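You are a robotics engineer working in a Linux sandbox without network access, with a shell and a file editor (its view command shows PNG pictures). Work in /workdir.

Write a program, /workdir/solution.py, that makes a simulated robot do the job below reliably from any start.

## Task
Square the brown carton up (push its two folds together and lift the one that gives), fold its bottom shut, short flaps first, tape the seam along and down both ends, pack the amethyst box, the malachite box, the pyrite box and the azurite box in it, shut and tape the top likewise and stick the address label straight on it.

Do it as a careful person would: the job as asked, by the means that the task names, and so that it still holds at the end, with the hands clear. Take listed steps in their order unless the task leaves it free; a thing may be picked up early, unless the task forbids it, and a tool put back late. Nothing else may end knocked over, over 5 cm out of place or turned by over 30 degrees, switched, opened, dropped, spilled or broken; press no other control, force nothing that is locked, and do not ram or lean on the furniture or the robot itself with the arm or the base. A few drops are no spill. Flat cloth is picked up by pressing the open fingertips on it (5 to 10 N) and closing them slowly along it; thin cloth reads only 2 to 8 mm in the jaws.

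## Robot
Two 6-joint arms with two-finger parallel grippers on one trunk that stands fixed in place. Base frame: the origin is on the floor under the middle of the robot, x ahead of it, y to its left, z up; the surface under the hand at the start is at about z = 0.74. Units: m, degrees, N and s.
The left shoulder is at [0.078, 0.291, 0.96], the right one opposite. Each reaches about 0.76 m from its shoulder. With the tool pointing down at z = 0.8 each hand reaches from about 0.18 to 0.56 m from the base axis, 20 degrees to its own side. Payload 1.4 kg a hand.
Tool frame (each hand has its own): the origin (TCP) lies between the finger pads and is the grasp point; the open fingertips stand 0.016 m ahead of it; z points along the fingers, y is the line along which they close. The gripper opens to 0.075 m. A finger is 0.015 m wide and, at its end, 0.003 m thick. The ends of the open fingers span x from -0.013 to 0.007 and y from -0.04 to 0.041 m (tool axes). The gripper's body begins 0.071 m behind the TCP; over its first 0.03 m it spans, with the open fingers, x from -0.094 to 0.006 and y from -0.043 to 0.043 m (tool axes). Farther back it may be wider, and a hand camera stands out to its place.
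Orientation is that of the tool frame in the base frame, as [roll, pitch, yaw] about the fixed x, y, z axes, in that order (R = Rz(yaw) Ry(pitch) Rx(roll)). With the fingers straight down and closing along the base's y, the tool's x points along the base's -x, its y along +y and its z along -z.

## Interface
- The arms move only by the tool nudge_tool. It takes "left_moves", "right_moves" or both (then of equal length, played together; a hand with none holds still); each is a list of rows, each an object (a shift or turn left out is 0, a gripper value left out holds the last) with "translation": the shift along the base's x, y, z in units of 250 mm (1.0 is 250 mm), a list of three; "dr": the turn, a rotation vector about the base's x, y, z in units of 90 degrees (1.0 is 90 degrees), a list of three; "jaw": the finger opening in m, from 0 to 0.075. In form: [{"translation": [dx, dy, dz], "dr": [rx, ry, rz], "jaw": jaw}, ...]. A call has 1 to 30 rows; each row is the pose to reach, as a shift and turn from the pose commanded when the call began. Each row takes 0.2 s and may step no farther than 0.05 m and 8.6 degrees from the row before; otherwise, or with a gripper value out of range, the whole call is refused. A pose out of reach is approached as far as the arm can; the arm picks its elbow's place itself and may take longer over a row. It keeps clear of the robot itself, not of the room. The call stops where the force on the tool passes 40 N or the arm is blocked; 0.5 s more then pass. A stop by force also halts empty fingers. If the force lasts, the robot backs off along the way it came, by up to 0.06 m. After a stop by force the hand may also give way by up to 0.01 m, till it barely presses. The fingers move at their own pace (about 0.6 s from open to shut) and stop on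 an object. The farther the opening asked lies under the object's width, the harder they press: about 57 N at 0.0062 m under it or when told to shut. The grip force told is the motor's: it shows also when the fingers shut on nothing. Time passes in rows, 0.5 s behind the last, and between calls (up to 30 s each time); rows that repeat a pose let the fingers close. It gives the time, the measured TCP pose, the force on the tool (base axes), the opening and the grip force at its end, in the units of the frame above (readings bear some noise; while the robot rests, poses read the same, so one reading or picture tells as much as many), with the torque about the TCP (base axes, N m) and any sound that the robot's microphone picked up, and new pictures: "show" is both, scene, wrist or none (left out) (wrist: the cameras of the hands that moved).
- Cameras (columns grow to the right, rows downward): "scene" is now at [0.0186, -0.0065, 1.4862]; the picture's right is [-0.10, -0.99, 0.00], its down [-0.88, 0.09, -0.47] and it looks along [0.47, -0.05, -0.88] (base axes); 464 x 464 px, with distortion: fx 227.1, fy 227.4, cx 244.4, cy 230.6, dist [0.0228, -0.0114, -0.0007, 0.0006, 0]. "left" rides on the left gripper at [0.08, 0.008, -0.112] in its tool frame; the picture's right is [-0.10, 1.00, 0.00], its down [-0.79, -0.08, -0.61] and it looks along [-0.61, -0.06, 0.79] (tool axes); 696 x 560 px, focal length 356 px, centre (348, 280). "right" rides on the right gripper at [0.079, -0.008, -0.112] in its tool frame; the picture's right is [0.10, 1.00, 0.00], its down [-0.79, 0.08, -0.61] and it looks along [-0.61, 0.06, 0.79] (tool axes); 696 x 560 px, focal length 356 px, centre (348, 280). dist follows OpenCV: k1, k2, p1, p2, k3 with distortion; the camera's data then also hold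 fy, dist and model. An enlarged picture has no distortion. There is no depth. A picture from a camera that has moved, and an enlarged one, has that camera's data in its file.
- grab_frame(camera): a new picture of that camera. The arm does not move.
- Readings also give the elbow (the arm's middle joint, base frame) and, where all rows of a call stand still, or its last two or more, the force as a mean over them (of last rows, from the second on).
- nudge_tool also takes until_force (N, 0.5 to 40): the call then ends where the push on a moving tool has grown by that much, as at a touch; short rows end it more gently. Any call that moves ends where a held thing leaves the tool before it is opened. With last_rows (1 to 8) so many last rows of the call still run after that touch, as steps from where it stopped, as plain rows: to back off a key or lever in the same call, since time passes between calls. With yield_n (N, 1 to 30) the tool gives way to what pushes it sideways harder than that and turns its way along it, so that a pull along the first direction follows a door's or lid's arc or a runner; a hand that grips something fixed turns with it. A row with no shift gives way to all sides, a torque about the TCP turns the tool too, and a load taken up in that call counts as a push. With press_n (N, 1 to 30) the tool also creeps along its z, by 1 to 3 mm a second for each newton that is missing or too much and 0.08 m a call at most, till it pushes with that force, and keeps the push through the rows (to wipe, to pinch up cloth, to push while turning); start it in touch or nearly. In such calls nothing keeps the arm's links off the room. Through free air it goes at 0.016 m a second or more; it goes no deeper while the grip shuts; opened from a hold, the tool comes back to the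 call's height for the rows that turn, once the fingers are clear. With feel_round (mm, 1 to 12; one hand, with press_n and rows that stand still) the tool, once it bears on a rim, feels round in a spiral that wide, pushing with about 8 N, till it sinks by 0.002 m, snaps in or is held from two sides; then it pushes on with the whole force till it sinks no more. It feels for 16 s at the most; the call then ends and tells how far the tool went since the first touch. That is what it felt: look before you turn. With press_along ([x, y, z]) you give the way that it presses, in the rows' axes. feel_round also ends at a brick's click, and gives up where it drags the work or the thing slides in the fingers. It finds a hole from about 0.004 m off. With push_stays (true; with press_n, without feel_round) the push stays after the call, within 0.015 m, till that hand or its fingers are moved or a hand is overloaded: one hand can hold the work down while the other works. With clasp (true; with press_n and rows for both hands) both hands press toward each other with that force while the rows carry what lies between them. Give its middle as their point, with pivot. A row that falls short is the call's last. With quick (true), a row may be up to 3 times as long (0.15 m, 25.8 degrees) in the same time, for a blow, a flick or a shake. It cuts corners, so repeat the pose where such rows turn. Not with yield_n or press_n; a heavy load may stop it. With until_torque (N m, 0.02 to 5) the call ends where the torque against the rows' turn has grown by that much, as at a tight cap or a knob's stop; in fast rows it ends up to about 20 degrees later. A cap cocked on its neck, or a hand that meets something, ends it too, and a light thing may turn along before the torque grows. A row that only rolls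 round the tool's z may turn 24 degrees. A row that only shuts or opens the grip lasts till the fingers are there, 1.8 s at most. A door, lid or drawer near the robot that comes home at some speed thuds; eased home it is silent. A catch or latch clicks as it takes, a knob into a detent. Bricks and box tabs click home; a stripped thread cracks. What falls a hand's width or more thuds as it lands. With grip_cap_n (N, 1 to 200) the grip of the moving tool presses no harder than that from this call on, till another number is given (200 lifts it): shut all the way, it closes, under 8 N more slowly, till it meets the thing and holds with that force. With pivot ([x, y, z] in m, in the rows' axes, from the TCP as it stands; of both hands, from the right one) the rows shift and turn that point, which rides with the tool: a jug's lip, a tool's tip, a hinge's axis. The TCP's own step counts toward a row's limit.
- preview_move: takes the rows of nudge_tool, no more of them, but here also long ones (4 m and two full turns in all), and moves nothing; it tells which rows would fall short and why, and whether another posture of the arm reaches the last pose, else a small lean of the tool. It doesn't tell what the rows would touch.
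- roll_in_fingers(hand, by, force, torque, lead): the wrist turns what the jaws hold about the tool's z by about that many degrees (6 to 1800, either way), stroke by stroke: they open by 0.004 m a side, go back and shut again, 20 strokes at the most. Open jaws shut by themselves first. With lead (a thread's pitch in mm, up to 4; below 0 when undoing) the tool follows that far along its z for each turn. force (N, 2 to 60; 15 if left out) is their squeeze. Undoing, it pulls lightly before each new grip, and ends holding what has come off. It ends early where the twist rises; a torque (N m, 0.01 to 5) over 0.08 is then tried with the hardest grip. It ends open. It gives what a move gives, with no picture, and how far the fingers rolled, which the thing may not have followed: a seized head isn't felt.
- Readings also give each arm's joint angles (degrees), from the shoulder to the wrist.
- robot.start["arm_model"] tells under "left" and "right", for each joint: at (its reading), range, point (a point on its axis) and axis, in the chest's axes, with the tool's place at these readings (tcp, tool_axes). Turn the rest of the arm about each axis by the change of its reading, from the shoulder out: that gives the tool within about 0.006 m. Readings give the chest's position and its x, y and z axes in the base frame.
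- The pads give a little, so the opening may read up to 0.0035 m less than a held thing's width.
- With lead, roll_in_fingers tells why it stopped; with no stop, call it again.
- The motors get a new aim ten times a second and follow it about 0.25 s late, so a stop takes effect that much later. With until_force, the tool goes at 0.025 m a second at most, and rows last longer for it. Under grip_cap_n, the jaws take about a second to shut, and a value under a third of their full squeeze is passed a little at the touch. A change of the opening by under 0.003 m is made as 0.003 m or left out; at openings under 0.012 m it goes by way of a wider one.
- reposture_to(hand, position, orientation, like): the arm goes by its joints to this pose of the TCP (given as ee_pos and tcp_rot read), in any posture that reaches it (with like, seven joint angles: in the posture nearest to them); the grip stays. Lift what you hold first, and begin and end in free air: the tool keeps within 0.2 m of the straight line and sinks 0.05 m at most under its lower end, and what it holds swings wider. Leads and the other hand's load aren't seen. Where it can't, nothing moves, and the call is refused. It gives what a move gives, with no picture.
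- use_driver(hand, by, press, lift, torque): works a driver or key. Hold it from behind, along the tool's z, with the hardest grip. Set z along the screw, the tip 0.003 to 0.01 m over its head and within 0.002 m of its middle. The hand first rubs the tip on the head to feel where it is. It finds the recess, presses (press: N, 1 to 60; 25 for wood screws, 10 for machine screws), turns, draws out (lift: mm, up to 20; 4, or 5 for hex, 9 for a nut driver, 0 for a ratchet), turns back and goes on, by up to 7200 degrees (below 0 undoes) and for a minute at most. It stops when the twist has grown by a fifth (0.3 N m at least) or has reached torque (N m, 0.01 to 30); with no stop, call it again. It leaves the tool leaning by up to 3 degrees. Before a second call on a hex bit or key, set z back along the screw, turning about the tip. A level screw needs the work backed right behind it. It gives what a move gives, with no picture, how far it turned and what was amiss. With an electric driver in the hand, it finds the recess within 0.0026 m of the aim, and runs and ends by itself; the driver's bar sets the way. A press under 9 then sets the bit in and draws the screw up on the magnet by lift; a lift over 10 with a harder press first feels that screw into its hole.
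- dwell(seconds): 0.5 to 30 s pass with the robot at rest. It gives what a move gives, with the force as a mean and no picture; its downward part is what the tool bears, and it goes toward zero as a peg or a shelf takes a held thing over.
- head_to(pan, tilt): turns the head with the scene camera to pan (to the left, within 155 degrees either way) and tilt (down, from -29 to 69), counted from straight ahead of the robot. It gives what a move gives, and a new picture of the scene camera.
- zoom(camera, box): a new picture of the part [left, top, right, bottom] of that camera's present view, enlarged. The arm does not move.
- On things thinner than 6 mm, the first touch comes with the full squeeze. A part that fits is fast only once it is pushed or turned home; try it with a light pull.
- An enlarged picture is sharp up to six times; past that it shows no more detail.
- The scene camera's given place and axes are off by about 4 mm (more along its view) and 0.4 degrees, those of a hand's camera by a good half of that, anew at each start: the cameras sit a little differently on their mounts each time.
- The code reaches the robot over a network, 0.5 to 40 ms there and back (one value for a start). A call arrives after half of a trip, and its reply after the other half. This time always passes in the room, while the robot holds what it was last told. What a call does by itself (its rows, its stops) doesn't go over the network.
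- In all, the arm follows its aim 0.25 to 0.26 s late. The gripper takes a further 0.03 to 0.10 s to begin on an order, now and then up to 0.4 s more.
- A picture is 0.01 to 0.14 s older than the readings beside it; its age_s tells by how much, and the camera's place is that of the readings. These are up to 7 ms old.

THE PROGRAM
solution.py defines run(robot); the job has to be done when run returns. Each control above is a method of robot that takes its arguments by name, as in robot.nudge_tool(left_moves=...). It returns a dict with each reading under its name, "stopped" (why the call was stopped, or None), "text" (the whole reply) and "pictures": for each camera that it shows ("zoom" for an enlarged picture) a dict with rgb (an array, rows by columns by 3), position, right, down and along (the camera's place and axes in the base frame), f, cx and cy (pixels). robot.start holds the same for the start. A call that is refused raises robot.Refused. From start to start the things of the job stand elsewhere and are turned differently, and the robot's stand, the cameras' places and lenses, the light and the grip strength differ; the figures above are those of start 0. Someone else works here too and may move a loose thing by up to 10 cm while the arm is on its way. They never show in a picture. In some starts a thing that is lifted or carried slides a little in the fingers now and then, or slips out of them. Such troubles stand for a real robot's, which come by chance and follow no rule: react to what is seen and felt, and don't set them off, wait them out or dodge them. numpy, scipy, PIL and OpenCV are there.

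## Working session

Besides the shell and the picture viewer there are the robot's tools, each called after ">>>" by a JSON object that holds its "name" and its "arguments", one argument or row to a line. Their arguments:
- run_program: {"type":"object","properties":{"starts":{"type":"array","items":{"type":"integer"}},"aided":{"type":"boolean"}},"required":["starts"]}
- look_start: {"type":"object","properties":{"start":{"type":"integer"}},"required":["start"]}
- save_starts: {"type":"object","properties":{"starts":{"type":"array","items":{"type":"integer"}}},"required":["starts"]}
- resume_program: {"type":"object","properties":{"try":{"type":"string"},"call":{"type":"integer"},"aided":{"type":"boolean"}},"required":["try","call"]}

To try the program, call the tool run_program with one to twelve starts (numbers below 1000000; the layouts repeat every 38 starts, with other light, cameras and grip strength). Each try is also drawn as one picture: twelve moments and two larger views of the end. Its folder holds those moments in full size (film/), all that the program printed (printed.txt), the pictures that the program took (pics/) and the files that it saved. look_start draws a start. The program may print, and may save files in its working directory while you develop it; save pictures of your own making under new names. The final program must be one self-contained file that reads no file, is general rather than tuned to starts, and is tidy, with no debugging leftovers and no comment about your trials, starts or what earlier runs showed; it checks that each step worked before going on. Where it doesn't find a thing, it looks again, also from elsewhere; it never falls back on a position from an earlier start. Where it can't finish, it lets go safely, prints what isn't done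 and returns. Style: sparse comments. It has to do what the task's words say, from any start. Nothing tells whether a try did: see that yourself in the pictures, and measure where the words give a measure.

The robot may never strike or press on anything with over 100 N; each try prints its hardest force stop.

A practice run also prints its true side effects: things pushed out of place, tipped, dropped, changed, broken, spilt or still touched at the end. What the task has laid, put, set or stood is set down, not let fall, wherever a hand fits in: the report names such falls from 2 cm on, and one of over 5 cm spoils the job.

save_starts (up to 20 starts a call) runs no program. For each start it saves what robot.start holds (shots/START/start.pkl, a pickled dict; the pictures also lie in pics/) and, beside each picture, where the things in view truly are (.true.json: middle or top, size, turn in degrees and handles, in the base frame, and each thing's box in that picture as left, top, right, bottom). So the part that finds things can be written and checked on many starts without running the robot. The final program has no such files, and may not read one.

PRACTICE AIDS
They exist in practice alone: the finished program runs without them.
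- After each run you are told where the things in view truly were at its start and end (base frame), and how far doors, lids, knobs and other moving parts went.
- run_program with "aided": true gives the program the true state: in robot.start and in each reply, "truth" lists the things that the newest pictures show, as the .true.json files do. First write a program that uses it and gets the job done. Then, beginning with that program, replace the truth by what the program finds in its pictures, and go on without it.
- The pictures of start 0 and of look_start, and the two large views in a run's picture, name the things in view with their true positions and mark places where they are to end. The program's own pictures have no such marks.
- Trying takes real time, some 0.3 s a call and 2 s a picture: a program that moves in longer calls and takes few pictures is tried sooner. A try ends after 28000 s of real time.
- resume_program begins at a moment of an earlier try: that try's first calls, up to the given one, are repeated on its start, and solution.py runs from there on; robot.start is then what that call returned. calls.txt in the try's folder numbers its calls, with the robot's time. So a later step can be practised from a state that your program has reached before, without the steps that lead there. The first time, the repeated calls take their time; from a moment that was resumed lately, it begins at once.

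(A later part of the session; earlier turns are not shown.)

```bash
cd /workdir; ls; ls src exp tools; wc -l src/*; cat src/a_kin.py src/a_shape.py src/b_bot.py
```

```text
exp
old
pics
runs
shots
solution.py
src
start0
tools
exp:
cl1.py
cl2.py
fl1.py
fl2.py
fl3.py
fl4.py
fl5.py
fl6.py
fl7.py
fold.py
fr.py
gun0.py
gun1.py
gun2.py
gun3.py
hf1.py
hk1.py
hk2.py
lb1.py
lb2.py
op0.py
op1.py
op2.py
op3.py
shape.py
sq1.py
sq2.py
sq3.py
sq4.py
st0.py
st1.py
st2.py
survey.py
tp0.py
tp1.py
tp2.py
tp3.py
tp4.py
tp5.py
yw0.py
yw1.py

src:
a_kin.py
a_shape.py
b_bot.py
c_things.py
d_eye.py
e_job.py
f_open.py
g_flaps.py
z_run.py
zz_dev.py

tools:
build.py
ck.py
kin.py
last.sh
layouts.py
logs.sh
mont.py
rect.py
show.sh
vis.py
  148 src/a_kin.py
   41 src/a_shape.py
  157 src/b_bot.py
  139 src/c_things.py
  225 src/d_eye.py
  128 src/e_job.py
  249 src/f_open.py
   87 src/g_flaps.py
    9 src/z_run.py
   90 src/zz_dev.py
 1273 total
"""Erects a carton, tapes its bottom, packs four boxes, tapes its top and labels it."""
import itertools
from dataclasses import dataclass, replace

import cv2
import numpy as np
from scipy.spatial.transform import Rotation

TABLE = 0.74
UP = np.array([0.0, 0.0, 1.0])
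EX = np.array([1.0, 0.0, 0.0])
EY = np.array([0.0, 1.0, 0.0])


# ---------------------------------------------------------------- geometry

def vec(*a):
    return np.array(a, float)


def unit(v):
    v = np.asarray(v, float)
    return v / np.linalg.norm(v)


def cos(deg):
    return np.cos(np.radians(deg))


def sin(deg):
    return np.sin(np.radians(deg))


def rot(axis, deg):
    x, y, z = axis
    K = np.array([[0, -z, y], [z, 0, -x], [-y, x, 0]])
    return np.eye(3) + sin(deg) * K + (1 - cos(deg)) * K @ K


def rotvec(R):
    return Rotation.from_matrix(R).as_rotvec()


def from_rotvec(v):
    return Rotation.from_rotvec(v).as_matrix()


def angle_of(R):
    return np.degrees(np.linalg.norm(rotvec(R)))


def wrap(deg, period=360.0):
    return (deg + period / 2) % period - period / 2


def heading(deg):
    return vec(cos(deg), sin(deg), 0)


def level(p, z=0.0):
    return vec(p[0], p[1], z)


def apart(p, q):
    return np.hypot(p[0] - q[0], p[1] - q[1])


def yaw_of(v):
    return np.degrees(np.arctan2(v[1], v[0]))


def frame(z, y):
    """Tool axes with the fingers along z, closing as nearly as can be along y."""
    z = unit(z)
    y = unit(y - z * (z @ y))
    return np.column_stack([np.cross(y, z), y, z])


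def down(yaw=0.0, lean=0.0, side=0.0):
    """Fingers down, turned by yaw; lean swings the tips ahead, side swings them to the left."""
    return rot(UP, yaw) @ rot(EX, side) @ rot(EY, -lean) @ np.diag([-1.0, 1.0, -1.0])


# -------------------------------------------------------------- kinematics

UPPER, FORE, FORE_BEND, WRIST, TOOL_Z, TOOL_X = 0.264, 0.2522, 13.76, 0.0741, 0.1662, 0.044
LIMITS = np.array([[-148, 173], [-88, 118], [2, 175], [-88, 88], [2, 178], [-118, 118]], float)
SIDE = {'left': 1.0, 'right': -1.0}


def links(hand, q):
    """Shoulder, elbow, wrist, wrist centre, TCP and tool axes at six joint angles."""
    s = SIDE[hand]
    A = rot(UP, -s * q[0])
    shoulder = vec(0.06, 0.3 * s, 0.96) + A @ vec(0.02, 0, 0)
    elbow = shoulder + A @ rot(EY, q[1]) @ UP * UPPER
    wrist = elbow + A @ rot(EY, q[1] + q[2] - FORE_BEND) @ UP * FORE
    B = A @ rot(EY, q[1] + q[2] + q[3])
    centre = wrist + B @ UP * WRIST
    R = B @ rot(EX, -s * (q[4] - 90)) @ rot(UP, -s * q[5])
    return shoulder, elbow, wrist, centre, centre + R @ vec(TOOL_X, 0, TOOL_Z), R


def joints(hand, p, R):
    """Joint angles for a tool pose and how many degrees they keep from their ends (below 0: out of reach)."""
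    s = SIDE[hand]
    w = p - R @ vec(TOOL_X, 0, TOOL_Z) - vec(0.06, 0.3 * s, 0.96)
    az = np.arctan2(w[1], w[0])
    c, n = np.cos(az), np.sin(az)
    M = np.array([[c, n, 0], [-n, c, 0], [0, 0, 1]]) @ R
    pitch = np.arctan2(M[0, 2], M[2, 2])
    if pitch < -np.pi / 2:
        pitch += 2 * np.pi
    swing = np.arcsin(np.clip(M[1, 2], -1, 1))
    roll = np.arctan2(M[1, 0], M[1, 1])
    r = np.hypot(w[0], w[1]) - 0.02 - WRIST * np.sin(pitch)
    h = w[2] - WRIST * np.cos(pitch)
    d = np.hypot(r, h)
    bend = np.arccos(np.clip((d * d - UPPER ** 2 - FORE ** 2) / (2 * UPPER * FORE), -1, 1))
    q1 = np.degrees(np.arctan2(r, h) - np.arctan2(FORE * np.sin(bend), UPPER + FORE * np.cos(bend)))
    q2 = np.degrees(bend) + FORE_BEND
    q = vec(-s * np.degrees(az), q1, q2, np.degrees(pitch) - q1 - q2, 90 + s * np.degrees(swing), -s * np.degrees(roll))
    return q, min((q - LIMITS[:, 0]).min(), (LIMITS[:, 1] - q).min(), (UPPER + FORE - 0.004 - d) * 1000)


def room(hand, pose):
    return joints(hand, pose[0], pose[1])[1]


def jacobian(hand, q):
    """Shift and turn of the tool for each radian of each joint."""
    p, R = links(hand, q)[4:]
    cols = []
    for k in range(6):
        p1, R1 = links(hand, q + 0.01 * np.eye(6)[k])[4:]
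        cols.append(np.r_[p1 - p, rotvec(R1 @ R.T)] / np.radians(0.01))
    return np.array(cols).T


STIFFNESS = vec(80, 80, 80, 10, 10, 10)


def loaded(hand, p, R, force, torque=None):
    """The aim at which the soft joints hold the pose while the tool gives this force (at the fingertips if no torque)."""
    q = joints(hand, p, R)[0]
    if torque is None:
        torque = np.cross(R @ vec(0, 0, 0.012), force)
    return links(hand, q + np.degrees(jacobian(hand, q).T @ np.r_[force, torque] / STIFFNESS))[4:]


# --------------------------------------------------------------- clearance

def hand_balls(opening):
    """Balls (x, y, z, radius) in tool axes that fill the gripper and its camera."""
    balls = [(0.08, 0, -0.112, 0.022), (0.045, 0, -0.122, 0.01), (0.01, 0, -0.135, 0.01),
             (-0.044, 0, -0.105, 0.032), (-0.044, 0, -0.14, 0.032), (-0.044, 0, -0.17, 0.034),
             (-0.08, 0, -0.092, 0.016)]
    for s in (-1, 1):
        y = opening / 2
        balls += [(-0.003, s * (y + 0.002), 0.01, 0.006), (-0.006, s * (y + 0.004), -0.006, 0.009),
                  (-0.006, s * (y + 0.009), -0.028, 0.011), (-0.024, s * (y + 0.009), -0.032, 0.011),
                  (-0.008, s * (y + 0.022), -0.053, 0.014), (-0.034, s * (y + 0.02), -0.056, 0.015),
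                  (-0.06, s * (y + 0.02), -0.064, 0.014),
                  (-0.008, s * 0.034, -0.08, 0.013), (-0.044, s * 0.034, -0.08, 0.013), (-0.08, s * 0.034, -0.08, 0.013)]
    return np.array(balls)


def arm_balls(hand, p, R, opening, load=()):
    """Middles and radii of balls that fill the hand with its load, the wrist and the forearm."""
    _, elbow, wrist, centre = links(hand, joints(hand, p, R)[0])[:4]
    across = unit(np.cross(UP, centre - vec(0.06, 0.3 * SIDE[hand], 0)))
    front = np.cross(unit(centre - wrist), across)
    balls = np.vstack([hand_balls(opening), *load])
    more = [centre + front * 0.055, wrist + front * 0.04] + [wrist + (elbow - wrist) * t for t in np.linspace(0, 1, 7)]
    return np.vstack([p + balls[:, :3] @ R.T, more]), np.r_[balls[:, 3], [0.043] * len(more)]


def block(centre, size, yaw):
    return np.asarray(centre, float), np.asarray(size, float) / 2, rot(UP, yaw)


def gap(middles, radii, blocks):
    """Least distance of the balls from the blocks; below 0 where they overlap."""
    least = np.inf
    for centre, half, R in blocks:
        d = np.abs((middles - centre) @ R) - half
        d = np.linalg.norm(np.maximum(d, 0), axis=1) + np.minimum(d.max(axis=1), 0)
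        least = min(least, (d - radii).min())
    return least


# ------------------------------------------------------------------ motion

HANDS = ('left', 'right')
TIP = vec(-0.003, 0, 0.014)
PARK = vec(-60, -15, 125, 62, 90, -30)
TABLE_TOP = block((0.6, 0, TABLE - 0.05), (1.0, 2.0, 0.1), 0)


class Trouble(Exception):
    pass


def blend(a, b, t):
    return a[0] + (b[0] - a[0]) * t, from_rotvec(rotvec(b[1] @ a[1].T) * t) @ a[1]


def raised(pose, height):
    return (pose[0] + UP * height, *pose[1:])


def joint_path(hand, a, b, count):
    qa, qb = joints(hand, a[0], a[1])[0], joints(hand, b[0], b[1])[0]
    return [links(hand, qa + (qb - qa) * (i + 1) / count)[4:] for i in range(count)]


class Bot:
    """Absolute moves on top of nudge_tool.

    A pose is (position, axes, opening or None) as the arm reads it; a goal is a pose for each hand that moves.
    Places are given as the head's camera sees them; offset leads from those to each arm's readings.
    """

    def __init__(self, robot):
        self.robot = robot
        self.now = dict(robot.start)
        self.aim = {h: self.read(h) for h in HANDS}
        self.offset = {h: np.zeros(3) for h in HANDS}
        self.load = {h: () for h in HANDS}

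    def note(self, reply):
        self.now.update(reply)
        return reply

    def read(self, hand):
        R = Rotation.from_euler('xyz', self.now[hand + '_tcp_rot'], degrees=True).as_matrix()
        return vec(*self.now[hand + '_ee_pos']), R

    def width(self, hand):
        return self.now[hand + '_width']

    def point(self, hand, at=TIP):
        p, R = self.read(hand)
        return p + R @ at - self.offset[hand]

    def pose(self, hand, P, R, jaw=None, at=TIP, force=None, torque=None):
        """The aim that puts the tool's point `at` on P, pushing with this force."""
        p = P + self.offset[hand] - R @ at
        return (p, R, jaw) if force is None else (*loaded(hand, p, R, force, torque), jaw)

    def shifted(self, hand, by, jaw=None):
        return self.aim[hand][0] + by, self.aim[hand][1], jaw

    def balls(self, hand, pose):
        opening = pose[2] if len(pose) > 2 and pose[2] is not None else self.width(hand)
        return arm_balls(hand, pose[0] - self.offset[hand], pose[1], opening, self.load[hand])

    def play(self, paths, **options):
        """Runs equally long lists of poses, one row for each."""
        for i in range(0, len(next(iter(paths.values()))), 30):
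            moves = {}
            for h, path in paths.items():
                p0, R0 = self.aim[h]
                moves[h + '_moves'] = [
                    {'translation': ((p - p0) / 0.25).tolist(), 'dr': (rotvec(R @ R0.T) / (np.pi / 2)).tolist(),
                     **({} if jaw is None else {'jaw': float(jaw)})} for p, R, jaw in path[i:i + 30]]
            try:
                reply = self.note(self.robot.nudge_tool(**moves, **options))
            except self.robot.Refused as refusal:
                raise Trouble(f'a move was refused: {refusal}')
            why = reply['stopped'] or next((k for k in reply if 'out of reach' in k), None)
            for h, path in paths.items():
                self.aim[h] = self.read(h) if why else path[i:i + 30][-1][:2]
            if why:
                raise Trouble(f'a move ended early: {why}')

    def go(self, *goals, step=0.025, turn=6.0, hold=0, **options):
        """Straight lines through the goals."""
        paths = {h: [] for goal in goals for h in goal}
        last = {h: (*self.aim[h], None) for h in paths}
        for goal in goals:
            goal = {**last, **goal}
            n = max(max(np.linalg.norm(g[0] - last[h][0]) / step, angle_of(g[1] @ last[h][1].T) / turn) for h, g in goal.items())
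            n = max(1, int(np.ceil(n - 1e-6)))
            for h, g in goal.items():
                paths[h] += [(*blend(last[h], g, (i + 1) / n), g[2]) for i in range(n)]
            last = goal
        self.play({h: path + path[-1:] * hold for h, path in paths.items()}, **options)

    def grip(self, hand, opening, rows=4, **options):
        self.play({hand: [(*self.aim[hand], opening)] * rows}, **options)
        return self.width(hand)

    def wait(self, seconds):
        self.note(self.robot.dwell(seconds=seconds))

    def settle(self, *hands):
        """In free air: takes up what the hands rest off their aims."""
        goal = {h: (*self.aim[h], None) for h in hands if np.linalg.norm(self.read(h)[0] - self.aim[h][0]) > 0.0025
                or angle_of(self.read(h)[1] @ self.aim[h][1].T) > 1.5}
        for h in goal:
            self.aim[h] = self.read(h)
        if goal:
            self.go(goal)

    def route(self, hand, goal, blocks):
        """Waypoints to a pose that keep the arm clear of the blocks."""
        start = (*self.aim[hand], None)
        wide = max(self.width(hand), goal[2] or 0)

        def clear(pose):
            return gap(*self.balls(hand, (pose[0], pose[1], wide)), blocks)

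        def lifted(pose, height):
            shoulder = vec(0.06, 0.3 * SIDE[hand], pose[0][2])
            for inward in (0, 0.03, 0.06, 0.1):
                higher = (pose[0] + UP * height + unit(shoulder - pose[0]) * inward, pose[1], None)
                if room(hand, higher) > 3:
                    return [higher]
            return []

        need, best = min(0.025, clear(start), clear(goal)) - 0.003, None
        for a, b in ((0, 0), (0.05, 0), (0, 0.05), (0.05, 0.05), (0.1, 0.05), (0.05, 0.1), (0.1, 0.1), (0.16, 0.16), (0.22, 0.22)):
            way = (lifted(start, a) if a else []) + (lifted(goal, b) if b else []) + [goal]
            least = min(clear(p) for u, v in zip([start] + way, way) for p in joint_path(hand, u, v, 10))
            if least >= need:
                return way
            if best is None or least > best[0]:
                best = least, way
        return best[1]

    def travel(self, goal, blocks, pace=0.04):
        """Goes to a goal by the joints, which never leaves the arms' reach."""
        paths = {}
        for h, pose in goal.items():
            last, paths[h] = self.aim[h], []
            for way in self.route(h, pose, blocks + [TABLE_TOP]):
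                for count in range(1, 100):
                    leg = joint_path(h, last, way, count)
                    if all(np.linalg.norm(u[0] - v[0]) < pace and angle_of(u[1] @ v[1].T) < pace * 205
                           for u, v in zip([last] + leg, leg)):
                        break
                paths[h] += [(*p, way[2]) for p in leg]
                last = way
        count = max(map(len, paths.values()))
        self.play({h: path + path[-1:] * (count - len(path)) for h, path in paths.items()})
```

```bash
cd /workdir; cat src/c_things.py src/d_eye.py
```

```text
# ------------------------------------------------------------------ things

LENGTH, WIDTH, WALL, FLAP, CARD = 0.213, 0.143, 0.096, 0.07, 0.004
BOX = vec(0.062, 0.046, 0.034)
LABEL, LABEL_Z = vec(0.114, 0.076, 0.001), 0.815
GUN_Z = 0.769
ROLL, ROLLER, HANDLE = vec(0.037, 0.0075, 0), vec(0.142, -0.051, 0), vec(-0.093, -0.017, 0)
ROLLER_RADIUS = 0.0115


@dataclass(frozen=True, eq=False)
class Thing:
    """Something that lies on the table; parts() are cuboids about its middle, x along its yaw."""
    centre: np.ndarray
    yaw: float

    @property
    def ahead(self):
        return heading(self.yaw)

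    @property
    def right(self):
        return heading(self.yaw - 90)

    def place(self, local):
        return self.centre + np.asarray(local) @ rot(UP, self.yaw).T

    def blocks(self):
        return [(self.place(c), half, rot(UP, self.yaw) @ R) for c, half, R in self.bulk()]

    def bulk(self):
        return self.parts()

    def marks(self):
        return []

    def differs(self, other, shift, turn):
        return apart(self.centre, other.centre) > shift or abs(wrap(self.yaw - other.yaw)) > turn


def rectangle(x, y, z):
    corners = [vec(x, y, z), vec(-x, y, z), vec(-x, -y, z), vec(x, -y, z)]
    return list(zip(corners, corners[1:] + corners[:1]))


def circle(centre, radius):
    points = [centre + heading(a) * radius for a in range(0, 361, 15)]
    return list(zip(points, points[1:]))


class Box(Thing):
    def parts(self):
        return [block(UP * (TABLE + BOX[2] / 2), BOX, 0)]

    def marks(self):
        return rectangle(0.026, 0.0145, TABLE + BOX[2])


class Label(Thing):
    """The label on its feeder; it overhangs at its back end."""

    def parts(self):
        return [block(UP * LABEL_Z, LABEL, 0)]

    def bulk(self):
        return self.parts() + [block((0.026, 0, TABLE + 0.0375), (0.118, 0.12, 0.075), 0)]


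class Gun(Thing):
    def parts(self):
        return [block(HANDLE + UP * GUN_Z, (0.12, 0.022, 0.026), 0)]

    def marks(self):
        return circle(ROLL + UP * 0.794, 0.055) + circle(ROLL + UP * 0.795, 0.036)

    def bulk(self):
        roll = [block(ROLL + UP * GUN_Z, (0.112, 0.047, 0.058), a) for a in (0, 45, 90, 135)]
        return self.parts() + roll + [block((0.125, -0.025, GUN_Z), (0.08, 0.08, 0.058), 0)]


@dataclass(frozen=True, eq=False)
class Carton(Thing):
    """Flat or lying, its open ends point along its yaw; standing, its long walls face that way."""
    stance: str = 'flat'
    turned: bool = False
    shear: float = 90.0
    flaps: tuple = (0.0, 0.0, 0.0, 0.0)

    @property
    def hinge(self):
        return {'bottom up': 0.907, 'upright': 0.839}[self.stance]

    def at(self, right=0.0, ahead=0.0, up=0.0):
        """A point counted from the middle between the hinges of the upper long flaps."""
        return self.place((ahead, -right, self.hinge + up))

    def parts(self):
        if self.stance == 'flat':
            return [block(UP * (TABLE + 0.0055), (WALL + 2 * FLAP, 0.353, 0.011), 0)]
        if self.stance == 'lying':
            slant = vec(0, cos(self.shear) * (1 if self.turned else -1), sin(self.shear)) * WIDTH
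            near = [vec(0, y, TABLE + CARD / 2) for y in (LENGTH / 2, -LENGTH / 2)]
            return tube([near[0], near[1], near[1] + slant, near[0] + slant], EX, (0, 0, 0, 0), (0, 0, 0, 0))
        corners = [vec(x * WIDTH / 2, y * LENGTH / 2, self.hinge - 0.0485) for x, y in ((-1, 1), (-1, -1), (1, -1), (1, 1))]
        return tube(corners, UP, self.flaps, (0, 0, 0, 0) if self.stance == 'bottom up' else (90, 90, 90, 90))

    def marks(self):
        if self.stance != 'flat':
            return []
        y, z = -0.035 if self.turned else 0.035, TABLE + 0.011
        return [(vec(x * 0.05, y + d, z), vec(x * 0.114, y + d, z)) for x in (1, -1) for d in (0.003, -0.003)]

    def bulk(self):
        corners = np.array([c + R @ (half * s) for c, half, R in self.parts() for s in CORNERS])
        low, high = corners.min(axis=0), corners.max(axis=0)
        return [block((low + high) / 2, high - low, 0)]


CORNERS = np.array(list(itertools.product((1.0, -1.0), repeat=3)))
NEAR, RIGHT, FAR, LEFT = range(4)


def tube(corners, axis, upper, lower):
    """The four walls between these corners, each followed by its two flaps at the given angles."""
    parts = []
    for k in range(4):
        p, q = corners[k], corners[(k + 1) % 4]
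        along, middle, half = unit(q - p), (p + q) / 2, np.linalg.norm(q - p) / 2
        inward = np.cross(axis, along)
        inward = inward * np.sign(inward @ (np.mean(corners, axis=0) - middle))
        reach = 0.0485 if k % 2 == 0 else 0.0445
        parts.append((middle, vec(half, CARD / 2, WALL / 2), np.column_stack([along, inward, axis])))
        for out, angle in ((axis, upper[k]), (-axis, lower[k])):
            way = out * cos(angle) + inward * sin(angle)
            parts.append((middle + out * reach + way * FLAP / 2, vec(half - 0.003, CARD / 2, FLAP / 2),
                          np.column_stack([along, np.cross(way, along), way])))
    return parts


# ------------------------------------------------------------------ vision

class Picture:
    """An undistorted picture; shade holds balls (middles, radii) that may hide things in it."""

    def __init__(self, data, shade=None):
        self.eye = vec(*data['position'])
        self.axes = np.array([data['right'], data['down'], data['along']], float)
        self.f, self.cx, self.cy = data['f'], data['cx'], data['cy']
        self.rgb = data['rgb'].astype(np.float32)
        self.shade = shade
        self.slopes = {}
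        log = np.log(cv2.GaussianBlur(self.rgb, (0, 0), 0.8) + 4)
        red, yellow, light = log[..., 0] - log[..., 1], log[..., 1] - log[..., 2], log[..., 1]
        wood = (red > 0.04) & (red < 0.4) & (yellow > 0.17) & (yellow < 0.62) & (light > 3.8)
        wood = wood if wood.mean() > 0.02 else light > 0
        # Wood and card set the white balance: grey things come out at 0, 0.
        self.red = red - np.median(red[wood]) + 0.19
        self.yellow = yellow - np.median(yellow[wood]) + 0.35
        self.light = light - np.median(light[wood])

    def pixel(self, P):
        d = (np.asarray(P) - self.eye) @ self.axes.T
        z = np.maximum(d[..., 2], 1e-3)
        return np.stack([self.cx + self.f * d[..., 0] / z, self.cy + self.f * d[..., 1] / z], axis=-1)

    def point(self, pixels, z):
        pixels = np.asarray(pixels, float)
        u, v = (pixels[..., 0] - self.cx) / self.f, (pixels[..., 1] - self.cy) / self.f
        ray = np.stack([u, v, np.ones_like(u)], axis=-1) @ self.axes
        return self.eye + ray * ((z - self.eye[2]) / np.minimum(ray[..., 2], -1e-3))[..., None]

    def scale(self, P):
        return self.f / max((np.asarray(P) - self.eye) @ self.axes[2], 0.05)

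    def sample(self, image, P):
        uv = self.pixel(P).astype(np.float32)
        flat = uv.reshape(-1, uv.shape[-2], 2)
        out = np.concatenate([cv2.remap(image, flat[i:i + 30000], None, cv2.INTER_LINEAR) for i in range(0, len(flat), 30000)])
        return out.reshape(uv.shape[:-1] + image.shape[2:])

    def shows(self, P, parts=()):
        """Which points are inside the picture and hidden neither by the arms nor by these cuboids."""
        uv = self.pixel(P)
        seen = (uv > 3).all(axis=1) & (uv < np.array(self.rgb.shape[1::-1]) - 4).all(axis=1)
        sight = self.eye - P
        if self.shade is not None:
            middles, radii = self.shade
            d = middles[None] - P[:, None]
            t = np.clip(np.einsum('nmk,nk->nm', d, sight) / (sight ** 2).sum(axis=1)[:, None], 0, 1)
            seen &= (np.linalg.norm(d - t[..., None] * sight[:, None], axis=2) > radii).all(axis=1)
        for centre, half, R in parts:
            start, way, half = (P - centre) @ R, sight @ R + 1e-12, np.maximum(half - 0.0004, 1e-5)
            t0, t1 = (-half - start) / way, (half - start) / way
            seen &= np.maximum(np.minimum(t0, t1).max(axis=1), 0) >= np.maximum(t0, t1).min(axis=1)
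        return seen

    def edges(self, blur):
        """The colour structure tensor, scaled so that a step of any width reads as its height."""
        blur = round(max(blur, 0.7) * 2) / 2
        if blur not in self.slopes:
            tones = np.dstack([self.light, 0.8 * self.yellow, 2.5 * (self.red - 0.45 * self.yellow)]).astype(np.float32)
            tones = cv2.GaussianBlur(tones, (0, 0), blur) * np.float32(2.5 * np.hypot(blur, 1.1))
            gy, gx = np.gradient(tones, axis=(0, 1))
            self.slopes[blur] = np.dstack([(gx * gx).sum(axis=2), (gx * gy).sum(axis=2), (gy * gy).sum(axis=2)])
        return self.slopes[blur]

    def mask(self, colour):
        r, y, light = self.red, self.yellow, self.light
        return {'amethyst': lambda: (y < -0.16) & (r > 0.06),
                'azurite': lambda: (y < -0.2) & (r < -0.08) & (r < -0.25 * y - 0.16),
                'malachite': lambda: (r < -0.18) & (y > 0.06),
                'pyrite': lambda: (y > 0.52) & (r < 0.3 * y),
                'red': lambda: (r > 0.5) & (y < 0.4 * r),
                'white': lambda: (np.hypot(r, y) < 0.15) & (light > -0.15)}[colour]()


def blobs(mask, least):
    contours = cv2.findContours(mask.astype(np.uint8), cv2.RETR_EXTERNAL, cv2.CHAIN_APPROX_NONE)[0]
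    return [c[:, 0] for c in contours if len(c) >= least]


def footprint(pic, outline, z):
    """Middle, yaw, length and width of the least rectangle round an outline that lies at this height."""
    (x, y), (a, b), yaw = cv2.minAreaRect(pic.point(outline, z)[:, :2].astype(np.float32) * 1000)
    return vec(x, y, 0) / 1000, wrap(yaw + 90 * (b > a), 180), max(a, b) / 1000, min(a, b) / 1000


def cuboid_edges(centre, half, R):
    corners = centre + (CORNERS * half) @ R.T
    return [(corners[i], corners[j]) for i, j in itertools.combinations(range(8), 2)
            if np.abs(CORNERS[i] - CORNERS[j]).sum() == 2 and np.linalg.norm(corners[i] - corners[j]) > 0.006]


def dots(lines, pitch):
    """Points along the lines, and the direction at each."""
    points, ways = [], []
    for p, q in lines:
        n = max(1, round(np.linalg.norm(q - p) / pitch))
        points.append(p + np.outer((np.arange(n) + 0.5) / n, q - p))
        ways.append(np.tile(unit(q - p), (n, 1)))
    return np.vstack(points), np.vstack(ways)


def outline(pic, thing, pitch, chosen=slice(None)):
    """Dots on those edges of a thing that the picture can show, in the thing's own axes."""
    parts = thing.parts()
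    points, ways = dots([e for part in parts[chosen] for e in cuboid_edges(*part)] + thing.marks(), pitch)
    seen = pic.shows(thing.place(points), [(thing.place(c), half, rot(UP, thing.yaw) @ R) for c, half, R in parts])
    return points[seen], ways[seen]


def evidence(pic, P, ways, blur, shifts):
    """For each shift, how well (0 to 1) the picture has edges along the ways at the points."""
    along = pic.pixel(P + ways * 0.002) - pic.pixel(P)
    tx, ty = (along / np.linalg.norm(along, axis=1, keepdims=True)).T
    J = pic.sample(pic.edges(blur * pic.scale(P.mean(axis=0))), P[None] + shifts[:, None])
    across = J[..., 0] * ty * ty - 2 * J[..., 1] * tx * ty + J[..., 2] * tx * tx
    step = np.sqrt(np.maximum(across - 2 * (J[..., 0] + J[..., 2] - across), 0))
    return (step / (step + 0.1)).mean(axis=1)


def fit(pic, thing, reach=0.012, swing=6.0, rise=0.0):
    """Shifts and turns a thing till its edges match the picture; gives it with its score."""
    size = max(np.linalg.norm(half[:2]) for _, half, _ in thing.bulk())
    score = 0.0
    for step in (size / 30, size / 80, size / 250):
        points, ways = outline(pic, thing, size / 12)
        if len(points) < 12:
            return thing, 0.0
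        turn = np.degrees(step / size) * 1.3
        line, lift, yaws = (np.arange(-np.ceil(a / b), np.ceil(a / b) + 0.5) * b
                            for a, b in ((reach, step), (rise, step * 2), (swing, turn)))
        shifts = np.stack(np.meshgrid(line, line, lift), axis=-1).reshape(-1, 3)
        scores = np.array([evidence(pic, thing.centre + points @ rot(UP, thing.yaw + a).T,
                                    ways @ rot(UP, thing.yaw + a).T, step * 0.7, shifts) for a in yaws])
        i, j = np.unravel_index(scores.argmax(), scores.shape)
        thing, score = replace(thing, centre=thing.centre + shifts[j], yaw=thing.yaw + yaws[i]), scores[i, j]
        reach, swing, rise = step * 1.2, turn * 1.2, rise and step * 2
    return thing, score


def best_fit(tries, least):
    thing, score = max(tries, key=lambda t: t[1], default=(None, 0))
    return thing if score >= least else None


def on_table(P):
    return 0.12 < P[0] < 0.8 and -0.8 < P[1] < 0.62


def find_flat(pics):
    """The flat carton, by the two dark slots between its upper flaps."""
    tries = []
    for pic in pics:
        size = int(0.011 * pic.scale((0.4, -0.15, TABLE))) | 1
        dark = cv2.morphologyEx(pic.light, cv2.MORPH_BLACKHAT, np.ones((size, size), np.uint8))
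        for slot in blobs((dark > 0.3) & (pic.yellow > 0.15), 30):
            middle, yaw, length, width = footprint(pic, slot, TABLE + 0.011)
            if 0.04 < length < 0.085 and width < 0.012 and on_table(middle):
                for end, turned in itertools.product((1, -1), (False, True)):
                    centre = middle - rot(UP, yaw) @ vec(0.082 * end, -0.035 if turned else 0.035, 0)
                    tries.append(fit(pic, Carton(centre, yaw, 'flat', turned), 0.012, 4))
    return best_fit(tries, 0.4)


def find_box(pics, name, rise=0.0):
    tries = []
    for pic in pics:
        lid = cv2.morphologyEx(pic.mask(name).astype(np.uint8), cv2.MORPH_CLOSE, np.ones((5, 5), np.uint8))
        for blob in blobs(lid, 60):
            middle, yaw, length, width = footprint(pic, blob, TABLE + BOX[2] - 0.004)
            if 0.045 < length < 0.095 and 0.03 < width < 0.075 and on_table(middle):
                tries += [fit(pic, Box(middle, yaw + a), 0.009, 14, rise) for a in ((0, 90) if length < width * 1.15 else (0,))]
    return best_fit(tries, 0.45)


def find_label(pics):
    tries = []
    for pic in pics:
        size = int(0.008 * pic.scale((0.55, 0.15, LABEL_Z))) | 1
        kernel = cv2.getStructuringElement(cv2.MORPH_ELLIPSE, (size, size))
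        paper = np.zeros(pic.light.shape, np.uint8)
        cv2.fillPoly(paper, blobs(pic.mask('white'), 60), 1)
        for blob in blobs(cv2.morphologyEx(paper, cv2.MORPH_OPEN, kernel), 60):
            middle, yaw, length, width = footprint(pic, blob, LABEL_Z)
            if abs(length - LABEL[0]) < 0.02 and abs(width - LABEL[1]) < 0.015 and on_table(middle):
                tries.append(fit(pic, Label(middle, yaw), 0.006, 4))
    return best_fit(tries, 0.5)


def find_gun(pics):
    """The tape gun, by its red hub and its red handle."""
    tries = []
    for pic in pics:
        reds = blobs(cv2.morphologyEx(pic.mask('red').astype(np.uint8), cv2.MORPH_OPEN, np.ones((7, 7), np.uint8)), 60)
        hubs = [f[0] for f in (footprint(pic, r, 0.795) for r in reds) if 0.055 < f[3] and f[2] < 0.09]
        handles = [f[0] for f in (footprint(pic, r, GUN_Z) for r in reds) if 0.1 < f[2] < 0.17 and f[3] < 0.06]
        for hub, handle in itertools.product(hubs, handles):
            if abs(apart(hub, handle) - apart(ROLL, HANDLE)) < 0.025:
                yaw = yaw_of(hub - handle) - yaw_of(ROLL - HANDLE)
                tries.append(fit(pic, Gun(hub - rot(UP, yaw) @ ROLL, yaw), 0.006, 5))
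    return best_fit(tries, 0.3)


def fit_flaps(pic, carton, which=(NEAR, FAR, RIGHT, LEFT)):
    """Finds the angles of the upper flaps, one after the other."""
    for k in which:
        def score(angle):
            trial = replace(carton, flaps=carton.flaps[:k] + (angle,) + carton.flaps[k + 1:])
            points, ways = outline(pic, trial, 0.008, slice(3 * k + 1, 3 * k + 2))
            if len(points) < 5:
                return 0
            match = evidence(pic, trial.place(points), ways @ rot(UP, trial.yaw).T, 0.001, np.zeros((1, 3)))[0]
            return (match - 0.2) * np.sqrt(len(points))
        angle = max(np.arange(-12, 93 if k in (NEAR, FAR) else 118, 2.0), key=score)
        carton = replace(carton, flaps=carton.flaps[:k] + (angle,) + carton.flaps[k + 1:])
    return carton


def find_carton(pic, guess, wide):
    carton, score = fit(pic, guess, 0.11 if wide else 0.025, 45 if wide else 12)
    return replace(carton, yaw=wrap(carton.yaw, 180)) if score > 0.3 else None
```

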